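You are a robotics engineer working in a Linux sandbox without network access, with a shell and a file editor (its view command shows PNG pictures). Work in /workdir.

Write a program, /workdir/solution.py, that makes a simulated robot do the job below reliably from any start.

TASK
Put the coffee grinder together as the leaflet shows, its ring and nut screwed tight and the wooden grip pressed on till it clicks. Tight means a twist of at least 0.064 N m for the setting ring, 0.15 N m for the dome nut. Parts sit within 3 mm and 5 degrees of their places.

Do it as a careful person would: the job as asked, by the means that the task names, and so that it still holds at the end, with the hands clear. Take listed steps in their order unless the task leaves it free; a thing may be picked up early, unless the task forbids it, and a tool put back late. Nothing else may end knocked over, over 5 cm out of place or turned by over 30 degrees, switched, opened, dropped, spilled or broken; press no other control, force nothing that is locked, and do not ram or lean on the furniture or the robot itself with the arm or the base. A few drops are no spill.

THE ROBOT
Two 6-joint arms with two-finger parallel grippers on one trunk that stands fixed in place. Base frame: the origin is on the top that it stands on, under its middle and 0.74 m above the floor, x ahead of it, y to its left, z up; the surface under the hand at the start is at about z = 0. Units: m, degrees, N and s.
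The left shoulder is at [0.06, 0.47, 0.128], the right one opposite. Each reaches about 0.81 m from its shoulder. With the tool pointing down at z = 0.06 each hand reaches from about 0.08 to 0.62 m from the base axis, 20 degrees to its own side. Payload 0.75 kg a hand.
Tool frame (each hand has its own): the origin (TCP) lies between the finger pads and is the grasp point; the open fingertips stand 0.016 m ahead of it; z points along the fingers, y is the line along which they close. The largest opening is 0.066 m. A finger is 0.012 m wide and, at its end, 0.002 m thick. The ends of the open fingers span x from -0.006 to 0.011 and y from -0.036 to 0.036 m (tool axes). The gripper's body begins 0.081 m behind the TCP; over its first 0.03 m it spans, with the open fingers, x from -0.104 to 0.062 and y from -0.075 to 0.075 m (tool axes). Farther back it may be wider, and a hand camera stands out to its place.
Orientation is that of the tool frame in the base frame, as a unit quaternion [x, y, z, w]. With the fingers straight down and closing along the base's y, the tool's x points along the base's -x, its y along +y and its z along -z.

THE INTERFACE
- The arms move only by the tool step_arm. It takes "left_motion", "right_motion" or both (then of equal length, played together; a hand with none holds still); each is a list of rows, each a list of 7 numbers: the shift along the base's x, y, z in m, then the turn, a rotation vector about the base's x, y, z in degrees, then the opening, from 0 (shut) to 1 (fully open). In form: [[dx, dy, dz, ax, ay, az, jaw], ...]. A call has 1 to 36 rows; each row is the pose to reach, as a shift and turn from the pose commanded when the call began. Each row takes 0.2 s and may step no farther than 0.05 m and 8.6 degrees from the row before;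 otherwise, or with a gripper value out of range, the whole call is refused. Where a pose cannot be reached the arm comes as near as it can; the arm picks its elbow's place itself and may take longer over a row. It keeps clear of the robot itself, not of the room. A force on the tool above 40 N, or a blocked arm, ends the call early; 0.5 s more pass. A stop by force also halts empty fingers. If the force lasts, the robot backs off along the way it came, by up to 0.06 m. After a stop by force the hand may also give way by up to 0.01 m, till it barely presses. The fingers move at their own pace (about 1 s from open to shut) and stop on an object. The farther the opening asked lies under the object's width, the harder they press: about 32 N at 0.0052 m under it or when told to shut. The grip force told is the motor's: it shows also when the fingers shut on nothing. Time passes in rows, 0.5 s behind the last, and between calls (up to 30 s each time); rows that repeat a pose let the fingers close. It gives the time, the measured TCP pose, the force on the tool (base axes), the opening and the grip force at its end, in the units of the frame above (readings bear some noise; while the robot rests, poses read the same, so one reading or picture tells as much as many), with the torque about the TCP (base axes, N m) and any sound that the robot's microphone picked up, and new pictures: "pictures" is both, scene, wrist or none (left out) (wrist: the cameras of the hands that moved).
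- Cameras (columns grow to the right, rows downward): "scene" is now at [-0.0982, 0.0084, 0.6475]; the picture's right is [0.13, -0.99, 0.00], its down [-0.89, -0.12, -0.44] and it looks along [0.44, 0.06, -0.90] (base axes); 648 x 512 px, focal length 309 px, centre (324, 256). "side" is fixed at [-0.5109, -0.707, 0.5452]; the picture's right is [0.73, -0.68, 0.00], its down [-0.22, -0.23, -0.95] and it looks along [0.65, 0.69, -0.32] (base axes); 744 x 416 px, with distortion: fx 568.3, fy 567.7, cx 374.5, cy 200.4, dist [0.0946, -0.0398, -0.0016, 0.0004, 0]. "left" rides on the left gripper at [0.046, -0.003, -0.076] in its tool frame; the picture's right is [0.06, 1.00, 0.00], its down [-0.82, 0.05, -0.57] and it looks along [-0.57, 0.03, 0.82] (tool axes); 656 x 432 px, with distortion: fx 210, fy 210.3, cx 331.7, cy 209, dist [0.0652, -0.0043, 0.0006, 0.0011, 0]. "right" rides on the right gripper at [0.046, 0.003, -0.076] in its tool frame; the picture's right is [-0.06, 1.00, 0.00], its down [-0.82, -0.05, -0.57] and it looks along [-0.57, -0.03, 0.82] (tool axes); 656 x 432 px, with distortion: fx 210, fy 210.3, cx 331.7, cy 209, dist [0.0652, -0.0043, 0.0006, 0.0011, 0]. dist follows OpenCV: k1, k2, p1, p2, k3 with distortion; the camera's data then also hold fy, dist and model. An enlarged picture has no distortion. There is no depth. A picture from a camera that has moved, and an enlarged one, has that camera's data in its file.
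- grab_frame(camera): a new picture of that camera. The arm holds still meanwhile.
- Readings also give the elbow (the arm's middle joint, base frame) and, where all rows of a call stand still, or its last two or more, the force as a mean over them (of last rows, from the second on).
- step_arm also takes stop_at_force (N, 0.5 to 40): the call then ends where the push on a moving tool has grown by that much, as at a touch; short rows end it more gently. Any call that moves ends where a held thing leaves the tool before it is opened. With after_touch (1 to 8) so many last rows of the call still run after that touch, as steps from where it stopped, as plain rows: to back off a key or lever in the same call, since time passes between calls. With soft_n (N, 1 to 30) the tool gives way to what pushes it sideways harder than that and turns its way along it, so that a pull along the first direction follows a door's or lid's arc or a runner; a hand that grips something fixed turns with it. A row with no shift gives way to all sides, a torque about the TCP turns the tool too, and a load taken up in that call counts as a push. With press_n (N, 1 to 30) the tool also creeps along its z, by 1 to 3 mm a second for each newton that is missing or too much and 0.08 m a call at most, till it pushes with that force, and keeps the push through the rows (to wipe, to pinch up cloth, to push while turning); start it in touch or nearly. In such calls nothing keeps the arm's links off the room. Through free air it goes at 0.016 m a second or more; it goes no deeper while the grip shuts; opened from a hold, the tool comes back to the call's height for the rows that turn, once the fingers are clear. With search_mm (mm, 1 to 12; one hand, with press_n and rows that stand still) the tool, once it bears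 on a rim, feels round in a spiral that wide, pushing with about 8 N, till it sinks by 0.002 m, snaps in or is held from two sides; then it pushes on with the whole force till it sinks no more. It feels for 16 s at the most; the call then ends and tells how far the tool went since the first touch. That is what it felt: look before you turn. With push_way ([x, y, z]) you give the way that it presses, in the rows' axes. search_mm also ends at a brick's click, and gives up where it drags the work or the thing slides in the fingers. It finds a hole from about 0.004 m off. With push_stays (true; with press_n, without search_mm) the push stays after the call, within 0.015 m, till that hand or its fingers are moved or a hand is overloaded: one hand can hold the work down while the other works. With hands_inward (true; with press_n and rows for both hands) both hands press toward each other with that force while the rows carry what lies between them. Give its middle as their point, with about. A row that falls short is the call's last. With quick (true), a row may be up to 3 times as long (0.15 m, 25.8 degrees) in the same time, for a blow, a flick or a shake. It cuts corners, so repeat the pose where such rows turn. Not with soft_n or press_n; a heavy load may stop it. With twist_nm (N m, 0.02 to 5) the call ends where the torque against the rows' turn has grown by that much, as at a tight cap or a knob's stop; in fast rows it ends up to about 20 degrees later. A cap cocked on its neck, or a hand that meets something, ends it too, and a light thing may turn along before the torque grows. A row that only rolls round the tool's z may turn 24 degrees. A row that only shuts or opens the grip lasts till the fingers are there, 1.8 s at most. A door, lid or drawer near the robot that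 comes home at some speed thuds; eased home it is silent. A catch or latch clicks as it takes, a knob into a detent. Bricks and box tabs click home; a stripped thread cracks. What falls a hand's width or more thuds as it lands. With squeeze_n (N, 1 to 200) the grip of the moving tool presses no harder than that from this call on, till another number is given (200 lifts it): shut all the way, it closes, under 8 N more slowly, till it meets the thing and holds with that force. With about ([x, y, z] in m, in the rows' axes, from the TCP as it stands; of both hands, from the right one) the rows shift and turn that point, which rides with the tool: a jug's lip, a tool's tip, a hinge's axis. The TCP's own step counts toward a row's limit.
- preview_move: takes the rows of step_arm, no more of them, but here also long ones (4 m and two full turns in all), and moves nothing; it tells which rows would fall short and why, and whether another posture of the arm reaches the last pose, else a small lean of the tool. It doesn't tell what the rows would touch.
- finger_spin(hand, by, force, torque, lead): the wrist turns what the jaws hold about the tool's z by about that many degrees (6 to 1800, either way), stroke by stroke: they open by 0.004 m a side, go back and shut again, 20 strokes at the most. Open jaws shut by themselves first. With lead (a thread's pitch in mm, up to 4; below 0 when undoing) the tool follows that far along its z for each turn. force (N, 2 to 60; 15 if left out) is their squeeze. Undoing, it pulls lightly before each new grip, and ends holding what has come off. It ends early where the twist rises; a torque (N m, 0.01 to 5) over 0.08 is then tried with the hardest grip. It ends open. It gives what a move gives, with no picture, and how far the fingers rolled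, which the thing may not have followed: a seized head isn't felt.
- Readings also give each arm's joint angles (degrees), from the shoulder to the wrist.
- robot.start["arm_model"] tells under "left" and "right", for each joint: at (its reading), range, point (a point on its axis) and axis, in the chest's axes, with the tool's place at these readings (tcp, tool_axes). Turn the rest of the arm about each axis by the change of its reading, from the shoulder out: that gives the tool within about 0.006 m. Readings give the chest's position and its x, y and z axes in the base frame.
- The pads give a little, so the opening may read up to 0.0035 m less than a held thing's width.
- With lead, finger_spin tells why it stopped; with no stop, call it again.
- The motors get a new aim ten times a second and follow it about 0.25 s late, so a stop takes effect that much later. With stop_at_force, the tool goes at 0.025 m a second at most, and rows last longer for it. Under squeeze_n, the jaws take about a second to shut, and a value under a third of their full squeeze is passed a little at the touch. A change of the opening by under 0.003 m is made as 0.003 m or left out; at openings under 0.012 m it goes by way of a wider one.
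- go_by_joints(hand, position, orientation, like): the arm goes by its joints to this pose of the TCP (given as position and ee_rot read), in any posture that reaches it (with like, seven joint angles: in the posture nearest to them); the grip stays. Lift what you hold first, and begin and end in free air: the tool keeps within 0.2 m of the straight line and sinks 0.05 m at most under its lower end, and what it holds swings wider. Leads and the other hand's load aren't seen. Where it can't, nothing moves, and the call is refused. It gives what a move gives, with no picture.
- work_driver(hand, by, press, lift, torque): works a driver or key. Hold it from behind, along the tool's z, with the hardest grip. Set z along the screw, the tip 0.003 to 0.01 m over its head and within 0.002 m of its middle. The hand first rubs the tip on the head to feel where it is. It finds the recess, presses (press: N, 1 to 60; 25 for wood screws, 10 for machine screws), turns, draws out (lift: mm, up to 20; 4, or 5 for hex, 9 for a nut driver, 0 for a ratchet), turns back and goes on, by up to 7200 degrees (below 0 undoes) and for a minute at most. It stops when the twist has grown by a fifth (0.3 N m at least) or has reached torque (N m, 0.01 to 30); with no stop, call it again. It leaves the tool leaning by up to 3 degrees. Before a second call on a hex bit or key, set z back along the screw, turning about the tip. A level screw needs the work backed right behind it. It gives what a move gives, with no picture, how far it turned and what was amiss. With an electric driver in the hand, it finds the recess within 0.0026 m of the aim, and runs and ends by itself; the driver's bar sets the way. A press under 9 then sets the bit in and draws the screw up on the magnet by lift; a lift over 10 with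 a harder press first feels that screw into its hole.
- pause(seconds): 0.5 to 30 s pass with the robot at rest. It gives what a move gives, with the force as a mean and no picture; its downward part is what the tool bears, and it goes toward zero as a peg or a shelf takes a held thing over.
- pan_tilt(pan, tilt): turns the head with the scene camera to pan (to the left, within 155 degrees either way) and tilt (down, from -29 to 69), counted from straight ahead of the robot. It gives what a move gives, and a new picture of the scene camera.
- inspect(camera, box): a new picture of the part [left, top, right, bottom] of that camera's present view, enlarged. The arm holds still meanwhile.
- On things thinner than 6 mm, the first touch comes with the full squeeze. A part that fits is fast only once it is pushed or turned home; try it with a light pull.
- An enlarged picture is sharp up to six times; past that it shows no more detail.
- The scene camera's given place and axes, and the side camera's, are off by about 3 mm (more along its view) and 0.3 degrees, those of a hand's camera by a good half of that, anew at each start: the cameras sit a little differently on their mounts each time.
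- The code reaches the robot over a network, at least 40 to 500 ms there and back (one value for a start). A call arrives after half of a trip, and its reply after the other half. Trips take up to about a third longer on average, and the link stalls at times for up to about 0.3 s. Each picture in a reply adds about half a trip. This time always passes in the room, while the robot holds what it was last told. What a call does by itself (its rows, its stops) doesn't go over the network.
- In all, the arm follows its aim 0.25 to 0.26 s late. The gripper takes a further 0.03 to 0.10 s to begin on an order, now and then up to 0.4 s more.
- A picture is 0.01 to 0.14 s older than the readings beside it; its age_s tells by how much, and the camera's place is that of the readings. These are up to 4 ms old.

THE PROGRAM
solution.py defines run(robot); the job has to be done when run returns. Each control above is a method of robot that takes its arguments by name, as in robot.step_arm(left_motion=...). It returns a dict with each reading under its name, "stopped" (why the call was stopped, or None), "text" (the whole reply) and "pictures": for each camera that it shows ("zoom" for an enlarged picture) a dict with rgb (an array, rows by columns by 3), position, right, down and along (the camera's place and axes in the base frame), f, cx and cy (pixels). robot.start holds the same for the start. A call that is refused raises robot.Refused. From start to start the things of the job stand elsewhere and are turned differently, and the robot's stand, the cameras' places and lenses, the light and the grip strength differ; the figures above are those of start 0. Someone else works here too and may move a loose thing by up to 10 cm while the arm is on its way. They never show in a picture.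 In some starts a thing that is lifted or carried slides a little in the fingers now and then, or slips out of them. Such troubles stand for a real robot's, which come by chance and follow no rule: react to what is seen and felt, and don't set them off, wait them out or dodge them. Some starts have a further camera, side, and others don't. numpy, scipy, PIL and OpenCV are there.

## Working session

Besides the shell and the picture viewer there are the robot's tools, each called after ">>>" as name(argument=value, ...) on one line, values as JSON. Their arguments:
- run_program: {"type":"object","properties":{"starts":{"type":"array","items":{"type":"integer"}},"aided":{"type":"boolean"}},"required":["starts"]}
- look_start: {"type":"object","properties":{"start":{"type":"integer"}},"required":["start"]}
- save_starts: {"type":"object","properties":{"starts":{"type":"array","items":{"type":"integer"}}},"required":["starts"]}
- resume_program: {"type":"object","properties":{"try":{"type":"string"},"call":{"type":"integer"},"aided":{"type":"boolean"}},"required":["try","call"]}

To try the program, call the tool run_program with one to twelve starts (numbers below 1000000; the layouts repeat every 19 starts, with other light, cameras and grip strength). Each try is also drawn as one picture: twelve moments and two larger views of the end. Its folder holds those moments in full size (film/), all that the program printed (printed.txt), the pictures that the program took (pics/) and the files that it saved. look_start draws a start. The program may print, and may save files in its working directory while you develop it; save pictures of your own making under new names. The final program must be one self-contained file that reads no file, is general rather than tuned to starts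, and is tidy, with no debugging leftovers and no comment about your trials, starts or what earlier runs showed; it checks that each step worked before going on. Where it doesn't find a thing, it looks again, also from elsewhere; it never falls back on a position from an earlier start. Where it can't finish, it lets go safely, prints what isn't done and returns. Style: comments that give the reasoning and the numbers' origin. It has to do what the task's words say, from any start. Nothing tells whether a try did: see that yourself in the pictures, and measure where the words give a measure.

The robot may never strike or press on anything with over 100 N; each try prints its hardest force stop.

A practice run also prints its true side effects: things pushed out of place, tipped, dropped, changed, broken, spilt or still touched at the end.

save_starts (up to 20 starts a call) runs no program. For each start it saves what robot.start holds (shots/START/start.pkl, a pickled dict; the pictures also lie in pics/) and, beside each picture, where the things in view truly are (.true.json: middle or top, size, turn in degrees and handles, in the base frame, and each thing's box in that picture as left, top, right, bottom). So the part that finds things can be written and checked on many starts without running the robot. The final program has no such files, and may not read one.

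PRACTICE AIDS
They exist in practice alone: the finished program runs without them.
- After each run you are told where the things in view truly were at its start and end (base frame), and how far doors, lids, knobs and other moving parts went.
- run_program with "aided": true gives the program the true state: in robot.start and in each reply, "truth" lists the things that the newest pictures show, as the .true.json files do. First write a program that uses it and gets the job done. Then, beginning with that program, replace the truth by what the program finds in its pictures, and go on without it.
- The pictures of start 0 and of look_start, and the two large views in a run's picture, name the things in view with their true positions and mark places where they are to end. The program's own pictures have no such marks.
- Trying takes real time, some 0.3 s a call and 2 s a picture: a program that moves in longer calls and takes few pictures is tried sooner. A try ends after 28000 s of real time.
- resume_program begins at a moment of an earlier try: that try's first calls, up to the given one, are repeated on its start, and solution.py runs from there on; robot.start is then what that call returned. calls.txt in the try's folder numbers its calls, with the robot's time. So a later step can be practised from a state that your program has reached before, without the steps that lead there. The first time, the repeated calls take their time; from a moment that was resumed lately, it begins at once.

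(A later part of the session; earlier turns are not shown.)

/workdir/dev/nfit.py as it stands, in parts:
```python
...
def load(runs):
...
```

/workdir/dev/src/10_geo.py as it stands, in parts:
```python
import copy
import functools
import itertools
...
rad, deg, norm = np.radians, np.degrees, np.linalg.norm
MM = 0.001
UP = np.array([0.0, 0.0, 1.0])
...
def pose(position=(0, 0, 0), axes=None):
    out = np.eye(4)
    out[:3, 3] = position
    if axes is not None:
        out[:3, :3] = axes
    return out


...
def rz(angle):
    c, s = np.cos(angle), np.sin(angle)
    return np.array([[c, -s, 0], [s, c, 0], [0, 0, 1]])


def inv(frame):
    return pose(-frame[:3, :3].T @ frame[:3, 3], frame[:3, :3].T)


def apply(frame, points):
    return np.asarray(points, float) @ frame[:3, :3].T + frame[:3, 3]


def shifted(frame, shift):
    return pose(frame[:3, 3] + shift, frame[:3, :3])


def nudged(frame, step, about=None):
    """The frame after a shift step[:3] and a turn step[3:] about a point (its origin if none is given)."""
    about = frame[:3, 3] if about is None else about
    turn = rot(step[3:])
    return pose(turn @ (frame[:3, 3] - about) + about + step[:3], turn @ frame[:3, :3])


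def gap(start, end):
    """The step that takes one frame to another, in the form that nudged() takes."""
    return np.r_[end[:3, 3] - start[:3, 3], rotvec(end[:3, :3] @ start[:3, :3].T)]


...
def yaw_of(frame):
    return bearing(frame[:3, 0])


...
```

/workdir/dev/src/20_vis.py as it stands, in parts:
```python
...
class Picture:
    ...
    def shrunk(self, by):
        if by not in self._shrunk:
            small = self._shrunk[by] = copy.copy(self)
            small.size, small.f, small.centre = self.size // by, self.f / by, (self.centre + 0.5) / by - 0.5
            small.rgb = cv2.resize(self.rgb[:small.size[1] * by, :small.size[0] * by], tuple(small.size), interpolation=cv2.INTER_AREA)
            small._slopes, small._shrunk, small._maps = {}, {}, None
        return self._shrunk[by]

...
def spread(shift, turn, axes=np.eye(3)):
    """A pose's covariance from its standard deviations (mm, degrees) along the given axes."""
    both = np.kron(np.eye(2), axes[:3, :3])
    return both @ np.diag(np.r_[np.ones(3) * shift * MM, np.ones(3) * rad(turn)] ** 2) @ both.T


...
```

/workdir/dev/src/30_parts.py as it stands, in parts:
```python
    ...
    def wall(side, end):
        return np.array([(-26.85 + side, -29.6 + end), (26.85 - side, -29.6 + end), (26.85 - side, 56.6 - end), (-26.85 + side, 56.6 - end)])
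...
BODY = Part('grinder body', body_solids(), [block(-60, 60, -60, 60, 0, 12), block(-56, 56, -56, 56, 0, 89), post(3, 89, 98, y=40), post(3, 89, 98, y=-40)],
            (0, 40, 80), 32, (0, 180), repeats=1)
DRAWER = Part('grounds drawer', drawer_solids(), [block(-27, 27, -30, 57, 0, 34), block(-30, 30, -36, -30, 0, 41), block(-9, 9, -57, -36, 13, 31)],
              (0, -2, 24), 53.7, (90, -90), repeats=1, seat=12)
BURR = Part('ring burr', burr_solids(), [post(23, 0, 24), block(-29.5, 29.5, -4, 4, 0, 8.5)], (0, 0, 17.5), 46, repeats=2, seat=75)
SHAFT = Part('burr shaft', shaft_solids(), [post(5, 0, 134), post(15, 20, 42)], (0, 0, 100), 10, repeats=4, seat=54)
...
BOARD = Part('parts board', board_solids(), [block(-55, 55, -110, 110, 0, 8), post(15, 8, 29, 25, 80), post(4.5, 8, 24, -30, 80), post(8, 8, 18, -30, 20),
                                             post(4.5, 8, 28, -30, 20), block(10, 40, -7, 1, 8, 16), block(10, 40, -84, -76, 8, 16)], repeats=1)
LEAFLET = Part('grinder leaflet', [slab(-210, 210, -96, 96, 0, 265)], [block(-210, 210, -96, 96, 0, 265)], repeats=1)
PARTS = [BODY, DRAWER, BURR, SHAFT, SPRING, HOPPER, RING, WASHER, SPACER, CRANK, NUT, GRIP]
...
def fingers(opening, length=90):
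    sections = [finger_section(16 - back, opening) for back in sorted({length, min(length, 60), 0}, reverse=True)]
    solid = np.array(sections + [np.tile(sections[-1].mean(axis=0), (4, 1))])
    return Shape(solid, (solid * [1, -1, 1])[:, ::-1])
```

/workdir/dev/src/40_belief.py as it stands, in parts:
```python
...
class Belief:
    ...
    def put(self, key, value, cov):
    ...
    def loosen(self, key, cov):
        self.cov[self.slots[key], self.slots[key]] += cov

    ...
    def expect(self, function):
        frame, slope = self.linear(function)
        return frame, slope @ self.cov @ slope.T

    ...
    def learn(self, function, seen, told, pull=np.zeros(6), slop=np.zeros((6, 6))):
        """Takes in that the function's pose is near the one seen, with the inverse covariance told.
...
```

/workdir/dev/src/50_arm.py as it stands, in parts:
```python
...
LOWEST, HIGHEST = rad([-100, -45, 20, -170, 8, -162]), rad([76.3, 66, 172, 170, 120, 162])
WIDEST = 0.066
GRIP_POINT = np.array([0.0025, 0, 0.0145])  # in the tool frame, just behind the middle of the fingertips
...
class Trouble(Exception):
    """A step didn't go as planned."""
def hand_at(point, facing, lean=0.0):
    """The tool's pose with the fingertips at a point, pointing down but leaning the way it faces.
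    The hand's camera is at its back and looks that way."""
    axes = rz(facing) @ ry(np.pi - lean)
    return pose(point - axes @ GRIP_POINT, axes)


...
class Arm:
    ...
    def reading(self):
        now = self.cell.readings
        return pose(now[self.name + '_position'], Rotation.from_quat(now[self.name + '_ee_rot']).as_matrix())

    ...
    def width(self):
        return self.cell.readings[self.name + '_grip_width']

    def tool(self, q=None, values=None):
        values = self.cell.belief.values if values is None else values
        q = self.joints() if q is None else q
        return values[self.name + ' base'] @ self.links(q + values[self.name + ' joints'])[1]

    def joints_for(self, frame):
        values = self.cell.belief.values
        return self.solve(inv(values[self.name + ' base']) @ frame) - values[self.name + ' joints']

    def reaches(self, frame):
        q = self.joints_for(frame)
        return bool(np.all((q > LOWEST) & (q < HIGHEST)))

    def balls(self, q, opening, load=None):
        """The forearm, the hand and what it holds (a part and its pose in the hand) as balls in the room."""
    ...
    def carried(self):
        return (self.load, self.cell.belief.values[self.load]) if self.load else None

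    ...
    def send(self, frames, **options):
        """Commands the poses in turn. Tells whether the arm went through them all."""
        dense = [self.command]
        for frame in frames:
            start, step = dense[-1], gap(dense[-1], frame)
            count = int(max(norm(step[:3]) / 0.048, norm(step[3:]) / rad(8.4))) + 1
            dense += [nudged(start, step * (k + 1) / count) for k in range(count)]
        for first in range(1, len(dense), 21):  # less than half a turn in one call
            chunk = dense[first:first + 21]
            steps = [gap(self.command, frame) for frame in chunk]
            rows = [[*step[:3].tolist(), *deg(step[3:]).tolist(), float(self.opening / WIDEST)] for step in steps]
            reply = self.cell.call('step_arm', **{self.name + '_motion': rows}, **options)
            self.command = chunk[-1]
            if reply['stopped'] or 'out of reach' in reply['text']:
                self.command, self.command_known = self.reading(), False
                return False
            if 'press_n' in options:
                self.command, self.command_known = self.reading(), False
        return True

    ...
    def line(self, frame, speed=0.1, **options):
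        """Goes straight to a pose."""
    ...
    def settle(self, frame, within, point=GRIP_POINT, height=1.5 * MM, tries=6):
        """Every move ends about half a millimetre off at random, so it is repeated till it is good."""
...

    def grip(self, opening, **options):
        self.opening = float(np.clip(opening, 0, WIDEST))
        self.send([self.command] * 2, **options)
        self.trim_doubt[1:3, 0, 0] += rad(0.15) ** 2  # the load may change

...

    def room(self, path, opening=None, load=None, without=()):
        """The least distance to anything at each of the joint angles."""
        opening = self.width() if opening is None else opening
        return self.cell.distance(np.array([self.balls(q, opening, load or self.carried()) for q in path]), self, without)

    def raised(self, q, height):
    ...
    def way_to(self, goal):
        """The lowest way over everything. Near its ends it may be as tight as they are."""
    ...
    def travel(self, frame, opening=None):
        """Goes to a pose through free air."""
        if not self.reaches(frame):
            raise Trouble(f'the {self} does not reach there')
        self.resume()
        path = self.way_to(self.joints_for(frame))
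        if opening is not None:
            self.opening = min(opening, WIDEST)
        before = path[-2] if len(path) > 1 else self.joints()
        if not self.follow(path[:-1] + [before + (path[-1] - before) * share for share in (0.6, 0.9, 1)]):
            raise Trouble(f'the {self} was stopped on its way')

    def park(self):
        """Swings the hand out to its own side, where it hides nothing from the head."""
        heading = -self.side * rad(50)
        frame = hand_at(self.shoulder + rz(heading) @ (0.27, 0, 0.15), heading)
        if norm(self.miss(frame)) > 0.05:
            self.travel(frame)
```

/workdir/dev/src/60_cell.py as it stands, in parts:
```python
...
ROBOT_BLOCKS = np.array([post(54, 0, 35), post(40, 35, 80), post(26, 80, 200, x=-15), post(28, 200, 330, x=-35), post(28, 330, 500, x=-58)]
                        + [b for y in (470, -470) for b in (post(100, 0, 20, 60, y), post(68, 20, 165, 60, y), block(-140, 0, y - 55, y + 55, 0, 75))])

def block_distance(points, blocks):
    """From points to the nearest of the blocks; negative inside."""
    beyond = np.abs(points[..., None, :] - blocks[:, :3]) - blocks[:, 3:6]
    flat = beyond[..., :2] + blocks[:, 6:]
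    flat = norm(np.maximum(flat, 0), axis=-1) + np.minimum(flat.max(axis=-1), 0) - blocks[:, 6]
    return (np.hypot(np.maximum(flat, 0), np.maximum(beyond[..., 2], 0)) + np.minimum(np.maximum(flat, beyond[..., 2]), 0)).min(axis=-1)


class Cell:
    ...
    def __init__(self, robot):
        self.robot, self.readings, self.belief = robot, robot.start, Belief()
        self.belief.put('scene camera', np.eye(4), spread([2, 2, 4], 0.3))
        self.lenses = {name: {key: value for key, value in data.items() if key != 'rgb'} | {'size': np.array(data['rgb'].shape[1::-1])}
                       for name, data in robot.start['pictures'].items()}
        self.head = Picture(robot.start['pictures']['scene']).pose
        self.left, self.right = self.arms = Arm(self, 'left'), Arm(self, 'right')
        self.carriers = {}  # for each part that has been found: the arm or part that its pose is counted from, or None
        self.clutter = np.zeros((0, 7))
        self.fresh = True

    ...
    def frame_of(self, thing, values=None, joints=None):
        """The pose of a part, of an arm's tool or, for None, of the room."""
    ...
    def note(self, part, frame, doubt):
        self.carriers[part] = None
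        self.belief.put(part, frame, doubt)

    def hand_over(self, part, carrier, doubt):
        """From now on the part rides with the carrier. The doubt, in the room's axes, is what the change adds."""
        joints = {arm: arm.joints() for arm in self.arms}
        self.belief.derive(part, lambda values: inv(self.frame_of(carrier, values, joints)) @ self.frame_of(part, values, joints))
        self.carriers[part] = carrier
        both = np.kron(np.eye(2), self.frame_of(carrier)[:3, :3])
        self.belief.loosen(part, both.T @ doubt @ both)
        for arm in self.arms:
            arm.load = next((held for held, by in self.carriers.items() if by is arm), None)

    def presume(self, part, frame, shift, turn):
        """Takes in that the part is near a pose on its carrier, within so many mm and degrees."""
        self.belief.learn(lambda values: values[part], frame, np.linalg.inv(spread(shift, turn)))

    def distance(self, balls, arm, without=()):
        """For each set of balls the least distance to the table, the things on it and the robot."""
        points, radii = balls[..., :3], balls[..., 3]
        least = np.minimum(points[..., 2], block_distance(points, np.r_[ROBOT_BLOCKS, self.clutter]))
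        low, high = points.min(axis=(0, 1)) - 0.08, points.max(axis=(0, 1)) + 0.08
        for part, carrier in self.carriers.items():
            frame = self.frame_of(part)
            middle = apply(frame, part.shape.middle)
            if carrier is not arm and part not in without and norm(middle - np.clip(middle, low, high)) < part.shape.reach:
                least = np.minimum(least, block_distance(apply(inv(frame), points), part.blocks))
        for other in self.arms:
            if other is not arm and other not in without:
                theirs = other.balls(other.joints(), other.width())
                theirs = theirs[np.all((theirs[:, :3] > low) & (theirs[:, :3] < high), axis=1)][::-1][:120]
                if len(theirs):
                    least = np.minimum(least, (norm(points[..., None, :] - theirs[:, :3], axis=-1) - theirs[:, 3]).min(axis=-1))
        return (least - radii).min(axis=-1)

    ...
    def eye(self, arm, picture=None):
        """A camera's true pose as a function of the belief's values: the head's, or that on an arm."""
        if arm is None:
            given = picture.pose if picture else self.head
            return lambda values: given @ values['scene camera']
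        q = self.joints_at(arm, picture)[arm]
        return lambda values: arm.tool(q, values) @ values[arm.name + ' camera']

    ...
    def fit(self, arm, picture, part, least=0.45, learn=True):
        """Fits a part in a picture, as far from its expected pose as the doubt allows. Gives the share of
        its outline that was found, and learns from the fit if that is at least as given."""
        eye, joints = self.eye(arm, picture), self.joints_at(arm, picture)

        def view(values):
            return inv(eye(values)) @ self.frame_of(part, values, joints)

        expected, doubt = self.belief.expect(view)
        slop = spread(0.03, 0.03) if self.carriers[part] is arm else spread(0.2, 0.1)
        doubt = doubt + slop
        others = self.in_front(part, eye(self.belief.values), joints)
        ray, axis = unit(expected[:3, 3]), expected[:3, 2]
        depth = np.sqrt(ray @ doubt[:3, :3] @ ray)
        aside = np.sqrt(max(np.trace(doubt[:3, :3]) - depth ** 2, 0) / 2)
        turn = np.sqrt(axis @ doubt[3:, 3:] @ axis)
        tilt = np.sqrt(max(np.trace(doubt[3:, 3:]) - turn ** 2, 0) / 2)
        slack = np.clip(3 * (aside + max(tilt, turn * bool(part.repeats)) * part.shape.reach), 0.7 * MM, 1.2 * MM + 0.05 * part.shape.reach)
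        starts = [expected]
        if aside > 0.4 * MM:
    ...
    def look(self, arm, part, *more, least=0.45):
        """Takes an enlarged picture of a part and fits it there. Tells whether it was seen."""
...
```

```bash
cd /workdir/dev; python3 - <<'E'
def sub(p,a,b,n=1):
    s=open(p).read(); assert s.count(a)>=1,(p,a); open(p,'w').write(s.replace(a,b))
sub('src/10_geo.py','import copy\n','import contextlib\nimport copy\n')
sub('src/30_parts.py','(0, -2, 24), 53.7','(0, -2, 28), 53.7')
sub('src/50_arm.py','''            self.command = chunk[-1]
            if reply['stopped']''','''            self.command = chunk[-1]
            if self.load and self.width() < self.load.width / 3:
                self.command, self.command_known, part = self.reading(), False, self.load
                self.cell.lose(part)
                raise Trouble(f'the {part} has slipped out of the fingers')
            if reply['stopped']''')
sub('src/50_arm.py','''    def grip(self, opening, **options):
        self.opening = float(np.clip(opening, 0, WIDEST))
        self.send([self.command] * 2, **options)
''','''    def grip(self, opening, squeeze=200):
        self.opening = float(np.clip(opening, 0, WIDEST))
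        self.send([self.command] * 2, squeeze_n=squeeze)
''')
sub('src/50_arm.py','''    def room(self, path, opening=None, load=None, without=()):
        """The least distance to anything at each of the joint angles."""
        opening = self.width() if opening is None else opening
        return self.cell.distance(np.array([self.balls(q, opening, load or self.carried()) for q in path]), self, without)
''','''    def room(self, path):
        """The least distance to anything at each of the joint angles."""
        opening = max(self.width(), self.opening)
        return self.cell.distance(np.array([self.balls(q, opening, self.carried()) for q in path]), (self,))
''')
sub('src/50_arm.py','''        path = self.way_to(self.joints_for(frame))
        if opening is not None:
            self.opening = min(opening, WIDEST)
''','''        if opening is not None:
            self.opening = min(opening, WIDEST)
        path = self.way_to(self.joints_for(frame))
''')
sub('src/60_cell.py','''    def distance(self, balls, arm, without=()):
        """For each set of balls the least distance to the table, the things on it and the robot."""
        points, radii = balls[..., :3], balls[..., 3]
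        least = np.minimum(points[..., 2], block_distance(points, np.r_[ROBOT_BLOCKS, self.clutter]))
''','''    @contextlib.contextmanager
    def supposing(self, part, frame):
        """For planning as if a loose part stood elsewhere."""
        real = self.belief.values
        self.belief.values = {**real, part: frame}
        try:
            yield
        finally:
            self.belief.values = real

    def distance(self, balls, without):
        """For each set of balls the least distance to the table, the things on it and the robot."""
        points, radii = balls[..., :3], balls[..., 3]
        least = block_distance(points, np.r_[ROBOT_BLOCKS, self.clutter])
        if TABLE not in without:
            least = np.minimum(least, points[..., 2])
''')
sub('src/60_cell.py','if carrier is not arm and part not in without and norm','if part not in without and not (carrier in self.arms and carrier in without) and norm')
sub('src/60_cell.py','if other is not arm and other not in without:','if other not in without:')
sub('src/60_cell.py','''def block_distance(''','''TABLE = 'table'


def block_distance(''')
sub('src/60_cell.py','''])


TABLE''','''])
TABLE''')
sub('src/60_cell.py','''        self.carriers[part] = None
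        self.belief.put(part, frame, doubt)
''','''        self.carriers[part] = None
        self.belief.put(part, frame, doubt)

    def lose(self, part):
        self.last_seen[part] = self.frame_of(part)
        del self.carriers[part]
        for arm in self.arms:
            arm.load = None if arm.load is part else arm.load

    def mounted(self):
        return [part for part, carrier in self.carriers.items() if isinstance(carrier, Part)]
''')
sub('src/60_cell.py','''        self.clutter = np.zeros((0, 7))
''','''        self.last_seen = {}
        self.clutter = np.zeros((0, 7))
''')
sub('src/60_cell.py','''        """Takes in that the part is near a pose on its carrier, within so many mm and degrees."""
        self.belief.learn(lambda values: values[part], frame, np.linalg.inv(spread(shift, turn)))
''','''        """Takes in that the part is near a pose on its carrier, within so many mm (where it is held) and degrees."""
        self.belief.learn(lambda values: values[part] @ pose(part.hold), frame @ pose(part.hold), np.linalg.inv(spread(shift, turn)))
''')
sub('src/60_cell.py','''        expected, doubt = self.belief.expect(view)
        slop = spread(0.03''','''        expected, doubt = self.belief.expect(view)
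        if picture.f[0] / norm(apply(expected, part.shape.middle)) > 7 / MM:  # finer than the shapes are known
            picture = picture.shrunk(2)
        slop = spread(0.03''')
E
cat > src/70_hands.py <<'E'
# ---------------------------------------------------------------------------------------------
# Taking and leaving
# ---------------------------------------------------------------------------------------------

SPARE, LOOSE = 0.016, 0.010  # how much wider than a part the fingers open to take it, and to let it go
LEANS = (0, 15, -15, 30, -30, 45)
KEEP_OUT = 0.105  # a hand needs this much room from the grinder's axis to take something off the table


def backed(frame, distance):
    return shifted(frame, -distance * frame[:3, 2])


def burden(cell, arm, frames, opening, without=()):
    """How awkward it is for the hand to be at these poses: near things, or near the end of a joint's
    range. Infinite where it can't be."""
    path = []
    for frame in frames:
        path.append(arm.joints_for(frame))
        if np.any((path[-1] < LOWEST) | (path[-1] > HIGHEST)):
            return np.inf
    room = cell.distance(np.array([arm.balls(q, min(opening, WIDEST)) for q in path]), (TABLE, *cell.arms, *without))
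    spare = np.minimum(path - LOWEST, HIGHEST - path) / rad([5, 10, 25, 10, 12, 40])
    strain = np.sum(np.maximum(1 - spare, 0) ** 2, axis=1).max() + 0.05 * abs(path[0][5])
    return strain + np.mean(np.maximum(1 - room / 0.012, 0) ** 2) * 4 if room.min() > MM else np.inf


def grasps(part):
    """The tool's poses on a part, each with a cost that grows with its lean."""
    for lean in rad(LEANS):
        dip = max(6.1 * np.sin(lean), -4 * np.sin(lean)) * MM  # a leaning fingertip has one corner lower
        for facing in part.facings:
            yield abs(lean) / rad(30), hand_at(part.hold + UP * dip, facing, lean)


def best_way(cell, part, goals, without=()):
    """The easiest way to take a part and bring it to one of the goals, which are lists of its poses.
    Gives the arm, the grasp and the goal's key, or None."""
    frame, known = cell.frame_of(part), {}
    least, best = np.inf, None
    for (cost, grasp), arm in itertools.product(grasps(part), cell.arms):
        if cost >= least:
            break
        picks = [shifted(frame @ grasp, UP * up) for up in (0.002, 0.015, 0.03 + part.height - part.hold[2])]
        cost += burden(cell, arm, picks, part.width + SPARE, (part, *without))
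        for key, goal in goals.items():
            if cost >= least:
                break
            puts = [each @ grasp for each in goal]
            same = (arm, *np.round(puts[0].ravel(), 3))  # a round part comes to the same pose in many ways
            if same not in known:
                known[same] = burden(cell, arm, puts, part.width + LOOSE, (part, *without))
            if cost + known[same] < least:
                least, best = cost + known[same], (arm, grasp, key)
    return best


def make_way(cell, *busy):
    for arm in cell.arms:
        if arm not in busy:
            arm.park()


def close_on(cell, arm, part, grasp):
    """Comes down on a part from above, looking twice on the way, and shuts the fingers."""
    def aim(up):
        return shifted(cell.frame_of(part) @ grasp, UP * up)

    above = max(apply(cell.frame_of(part), part.hull)[:, 2].max() - apply(aim(0), GRIP_POINT)[2], 0.01)
    make_way(cell, arm)
    arm.travel(aim(above + 0.03), part.width + SPARE)
    for up in (above + 0.008, 2 * MM):
        if not cell.look(arm, part, least=0.4):
            cell.lose(part)
            raise Trouble(f'the {part} is not where it was')
        if not arm.line(aim(up), speed=0.06):
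            raise Trouble(f'the {arm} met something over the {part}')
    arm.settle(aim(0), 1.5 * MM, height=1.2 * MM)
    arm.grip(0)
    if abs(arm.width() - part.width + 1.5 * MM) > 5 * MM:
        arm.grip(part.width + SPARE)
        arm.line(aim(above + 0.03))
        cell.lose(part)
        raise Trouble(f'the fingers missed the {part}')
    cell.hand_over(part, arm, spread([1, 1, 0.7], [2, 2, 4]))
    cell.presume(part, inv(grasp), [9, 0.4, 9], [1.5, 9, 9])  # the fingers centre what they take


def see_load(cell, arm):
    """Sees how the part lies in the hand. It may have slid and turned between the pads."""
    for shift, turn in ((1.3, 2.5), (3, 7)):
        cell.belief.loosen(arm.load, spread([shift, 0.2, shift], [0.7, turn, turn / 2]))
        if cell.look(arm, arm.load, least=0.4):
            return True
    return False


def take(cell, arm, part, grasp):
    """Takes a part and lifts it off any peg, socket or shaft that it stands on."""
    close_on(cell, arm, part, grasp)
    frame = cell.frame_of(part)
    on_grinder = norm((frame - cell.frame_of(BODY))[:2, 3]) < 0.06
    arm.line(shifted(arm.tool(), UP * max(0.032, on_grinder * (grinder_top(cell) + 0.008 - frame[2, 3]))), speed=0.05)
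    see_load(cell, arm)


def grinder_top(cell):
    return max(cell.frame_of(part)[2, 3] + part.height for part in (BODY, *cell.mounted()))


def lower(cell, arm, aim, floor, stride=0.006):
    """Lowers the load in short strides till it bears on something. The arm is soft, so a stride
    presses with a few newtons only. aim(up) is the tool's pose with the load that high over its
    place, and the height reached is returned."""
    def height():
        return (arm.tool() @ cell.belief.values[arm.load] - aim(0) @ cell.belief.values[arm.load])[2, 3]

    up = height()
    while up > floor + 0.7 * MM:
        step = min(stride, up - floor)
        for further in (0, 3 * MM):  # the joints' friction alone may hold it back once
            arm.line(aim(up - step - further), speed=0.03, free=False)
            if up - height() > 0.3 * step:
                break
        if up - height() < 0.4 * step:
            break
        up = height()
    return height()


def let_go(cell, arm, carrier, clear):
    """Opens the fingers and lifts their tips to a height."""
    cell.hand_over(arm.load, carrier, spread([0.7, 0.7, 1], 1.5))
    arm.grip(arm.width() + LOOSE)
    arm.line(shifted(arm.tool(), UP * max(clear - apply(arm.tool(), GRIP_POINT)[2], 0.02)), speed=0.07)


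def footprint(blocks, frame=np.eye(4)):
    """Blocks as upright rods that fill them: x, y, the top's height and the radius."""
    rods = []
    for x, y, z, a, b, h, r in blocks:
        grid = [np.linspace(r - half, half - r, int((half - r) / 0.008) + 1 + (half > r)) for half in (a, b)]
        rods += [(x + u, y + v, z + h, r) for u, v in itertools.product(*grid)]
    rods = np.array(rods)
    return np.column_stack([apply(frame, rods[:, :3]), rods[:, 3]])


def footprints(cell):
    """Those of all that stands on the table, with the robot and the clutter under the key None."""
    loose = [part for part, carrier in cell.carriers.items() if carrier is None]
    return {None: footprint(np.r_[ROBOT_BLOCKS, cell.clutter])} | {part: footprint(part.blocks, cell.frame_of(part)) for part in loose}


def free_spots(cell, part, bodies=()):
    """Places on the table with room around the part, clear of the grinder's poses, the handiest first."""
    rods = np.concatenate([rods for thing, rods in footprints(cell).items() if thing is not part])
    radius = norm(part.hull[:, :2], axis=1).max()
    spots = []
    for x, y in itertools.product(np.arange(0.08, 0.5, 0.02), np.arange(-0.3, 0.56, 0.02)):
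        room = np.min(np.hypot(rods[:, 0] - x, rods[:, 1] - y) - rods[:, 3] - 0.3 * rods[:, 2]) - radius
        apart = min(norm(body[:2, 3] - (x, y)) for body in (cell.frame_of(BODY), *bodies)) - radius
        near, far = sorted(norm(arm.shoulder[:2] - (x, y)) for arm in cell.arms)
        if room > 0.015 and apart > KEEP_OUT + 0.012 and 0.2 < near < 0.55:
            spots.append((max(0.04 - room, 0) * 6 + max(far - 0.56, 0) + norm(cell.frame_of(part)[:2, 3] - (x, y)) / 2, x, y))
    return [np.array([x, y, 0]) for _, x, y in sorted(spots)]


def set_down(cell, arm, frame):
    """Puts the load on the table."""
    part = arm.load

    def aim(up):
        return shifted(frame, UP * up) @ inv(cell.belief.values[part])

    arm.travel(aim(0.03))
    see_load(cell, arm)
    arm.line(aim(0.008), speed=0.06)
    lower(cell, arm, aim, -3 * MM)
    let_go(cell, arm, None, part.height + 0.025)
    cell.presume(part, pose(cell.frame_of(part)[:3, 3] * [1, 1, 0], rz(yaw_of(cell.frame_of(part)))), [9, 9, 0.3], [0.2, 0.2, 9])
    if not cell.look(arm, part, least=0.4):
        cell.lose(part)
        raise Trouble(f'the {part} did not stay where it was put')


def on_table(spot, yaw):
    return [pose(spot + UP * up, rz(yaw)) for up in (0.002, 0.03)]


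def move_aside(cell, part, bodies=(), goals=None):
    """Stands a part on a free spot; if goals are given, on one from which it can be brought to them."""
    for spot in free_spots(cell, part, bodies)[:40]:
        yaws = list(np.arange(0, 2 * np.pi, np.pi / 6))
        if goals:
            yaws = [yaw for yaw in (yaws if part.repeats else yaws[:1]) if could_bring(cell, part, pose(spot, rz(yaw)), goals)]
            yaws = part.yaws if yaws and not part.repeats else yaws
        way = best_way(cell, part, {yaw: on_table(spot, yaw) for yaw in yaws})
        if way:
            arm, grasp, yaw = way
            take(cell, arm, part, grasp)
            return set_down(cell, arm, pose(spot, rz(yaw)))
    raise Trouble(f'neither hand can move the {part}')


def could_bring(cell, part, frame, goals):
    with cell.supposing(part, frame):
        return best_way(cell, part, goals) is not None


def fetch(cell, part, goals):
    """Takes a part so that it can be brought to one of the goals, by way of the table if need be.
    Gives the arm and the goal's key."""
    for _ in range(2):
        way = best_way(cell, part, goals)
        if way:
            take(cell, way[0], part, way[1])
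            return way[0], way[2]
        move_aside(cell, part, goals=goals)
    raise Trouble(f'neither hand can bring the {part} to its place')
E
cat > src/78_room.py <<'E'
# ---------------------------------------------------------------------------------------------
# The work place. Both hands have to reach the grinder, and the drawer needs a free run.
# ---------------------------------------------------------------------------------------------

def drawer_at(cell, out, up=0.0):
    """The drawer's pose when it stands out by so much. Shut, its front lies on the body's wall."""
    return cell.frame_of(BODY) @ pose((0, -0.0184 - out, DRAWER.seat + up))


def drawer_run(cell):
    return {'in': [drawer_at(cell, 0.047), drawer_at(cell, 0.1), drawer_at(cell, 0.105, 0.03)]}


def slide(start, end, count):
    step = gap(start, end)
    return [nudged(start, step * share) for share in np.linspace(0, 1, count)]


def in_the_way(things, start, end, margin):
    """The things that the body would sweep between two poses, that would stand in the drawer's run,
    or that would be too near the grinder to be taken later."""
    owners, rods = things
    sweep = []
    for frame in slide(start, end, 10):
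        flat = np.abs((rods[:, :2] - frame[:2, 3]) @ frame[:2, :2]) - 0.06
        sweep.append(norm(np.maximum(flat, 0), axis=1) + np.minimum(flat.max(axis=1), 0) - rods[:, 3])
    swept = np.min(sweep, axis=0) < np.minimum(0.012, sweep[0] - MM)
    flat = (rods[:, :2] - end[:2, 3]) @ end[:2, :2]
    run = norm(np.maximum(np.abs(flat - (0, -0.12)) - (0.042, 0.062), 0), axis=1) - rods[:, 3] < margin
    near = norm(flat, axis=1) - rods[:, 3] < KEEP_OUT + margin
    return (set(owners[swept]) | set(owners[run & (rods[:, 2] > 0.009)]) - {DRAWER}
            | set(owners[near]) - {DRAWER, BURR, BOARD, None})


def best_drag(cell, end, without):
    """The arm and the grasp on the body's rim for sliding it to a pose, or None."""
    path, options = slide(cell.frame_of(BODY), end, 7), []
    for arm, side, facing, lean in itertools.product(cell.arms, (1, -1), BODY.facings, rad([0, 15, -15])):
        grasp = hand_at(BODY.hold * (1, side, 1), facing, lean)
        frames = [each @ grasp for each in path]
        if all(arm.reaches(each) for each in frames) and np.abs(np.diff([arm.joints_for(each) for each in frames], axis=0)).max() < 1:
            frames += [shifted(frames[0], UP * 0.05), shifted(frames[-1], UP * 0.04)]
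            options.append((burden(cell, arm, frames, BODY.width + SPARE, (BODY, *without)) + abs(lean) * 3, arm, grasp))
    cost, *drag = min(options, key=lambda option: option[0], default=[np.inf])
    return drag if cost < np.inf else None


def plan_work_place(cell):
    """The pose for the body that takes the least moving of things. Gives it, the parts that have
    to make way, and how to drag the body (None if it may stay)."""
    start, things = cell.frame_of(BODY), footprints(cell)
    del things[BODY]
    things = np.concatenate([[thing] * len(rods) for thing, rods in things.items()]), np.concatenate(list(things.values()))
    ends = [pose((x, y, start[2, 3]), rz(yaw_of(start) + turn)) for x in np.arange(0.215, 0.36, 0.02)
            for y in np.arange(-0.09, 0.14, 0.02) for turn in rad(np.arange(-165, 180, 15))]
    options = []
    for end in [start] + ends:
        margin = 0 if end is start else 0.006  # a drag ends a little off
        near, far = sorted(norm((end[:3, 3] - arm.shoulder)[:2]) + margin for arm in cell.arms)
        if near < 0.505 and far < 0.62 and end[0, 3] > 0.2:
            blockers = in_the_way(things, start, end, margin)
            if not blockers & {None, BOARD, LEAFLET, SHAFT}:
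                step = gap(start, end)
                cost = (end is not start) + norm(step[:3]) / 0.15 + abs(step[5]) / 2 + 2 * len(blockers)
                options.append((cost + max(near - 0.48, 0) / 0.03 + max(far - 0.58, 0) / 0.03, end, blockers))
    for _, end, blockers in sorted(options, key=lambda option: option[0]):
        drag = None if end is start else best_drag(cell, end, blockers)
        if drag or end is start:
            with cell.supposing(BODY, end):
                if best_way(cell, DRAWER, drawer_run(cell), blockers):
                    return end, blockers, drag
    raise Trouble('there is no room for the work')


def drag_body(cell, arm, grasp, end):
    """Slides the body by its rim, since it is too heavy to lift. It may turn in the fingers, so it
    is looked at after each leg."""
    close_on(cell, arm, BODY, grasp)
    step = gap(cell.frame_of(BODY), end)
    for frame in slide(cell.frame_of(BODY), end, int(max(norm(step[:3]) / 0.06, abs(step[5]) / rad(40))) + 2)[1:]:
        arm.line(frame @ inv(cell.belief.values[BODY]), speed=0.05, free=False)
        if not see_load(cell, arm) or norm(gap(cell.frame_of(BODY), frame) * [1, 1, 1, 0, 0, 0.06]) > 0.025:
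            break
    else:
        # Friction holds it back by some millimetres, so the last aim lies as far beyond.
        lag = gap(cell.frame_of(BODY), end) * [1, 1, 0, 0, 0, 1]
        arm.line(nudged(end, lag) @ inv(cell.belief.values[BODY]), speed=0.05, free=False)
    arm.line(arm.tool(), free=False)
    let_go(cell, arm, None, BODY.height + 0.035)
    frame = cell.frame_of(BODY)
    cell.note(BODY, pose(frame[:3, 3] * [1, 1, 0], rz(yaw_of(frame))), spread([4, 4, 0.3], [0.1, 0.1, 4]))
    if not cell.look(arm, BODY, least=0.6):
        cell.lose(BODY)
        raise Trouble('the body is not where it was slid to')


def make_room(cell):
    for _ in range(12):
        end, blockers, drag = plan_work_place(cell)
        if blockers:
            kept_clear = slide(cell.frame_of(BODY), end, 6) + [end @ pose((0, -0.1, 0))]
            move_aside(cell, min(blockers, key=PARTS.index), kept_clear)
        elif drag:
            drag_body(cell, *drag, end)
        else:
            return
    raise Trouble('the body does not come to its work place')
E
```

```text
(no output)
```

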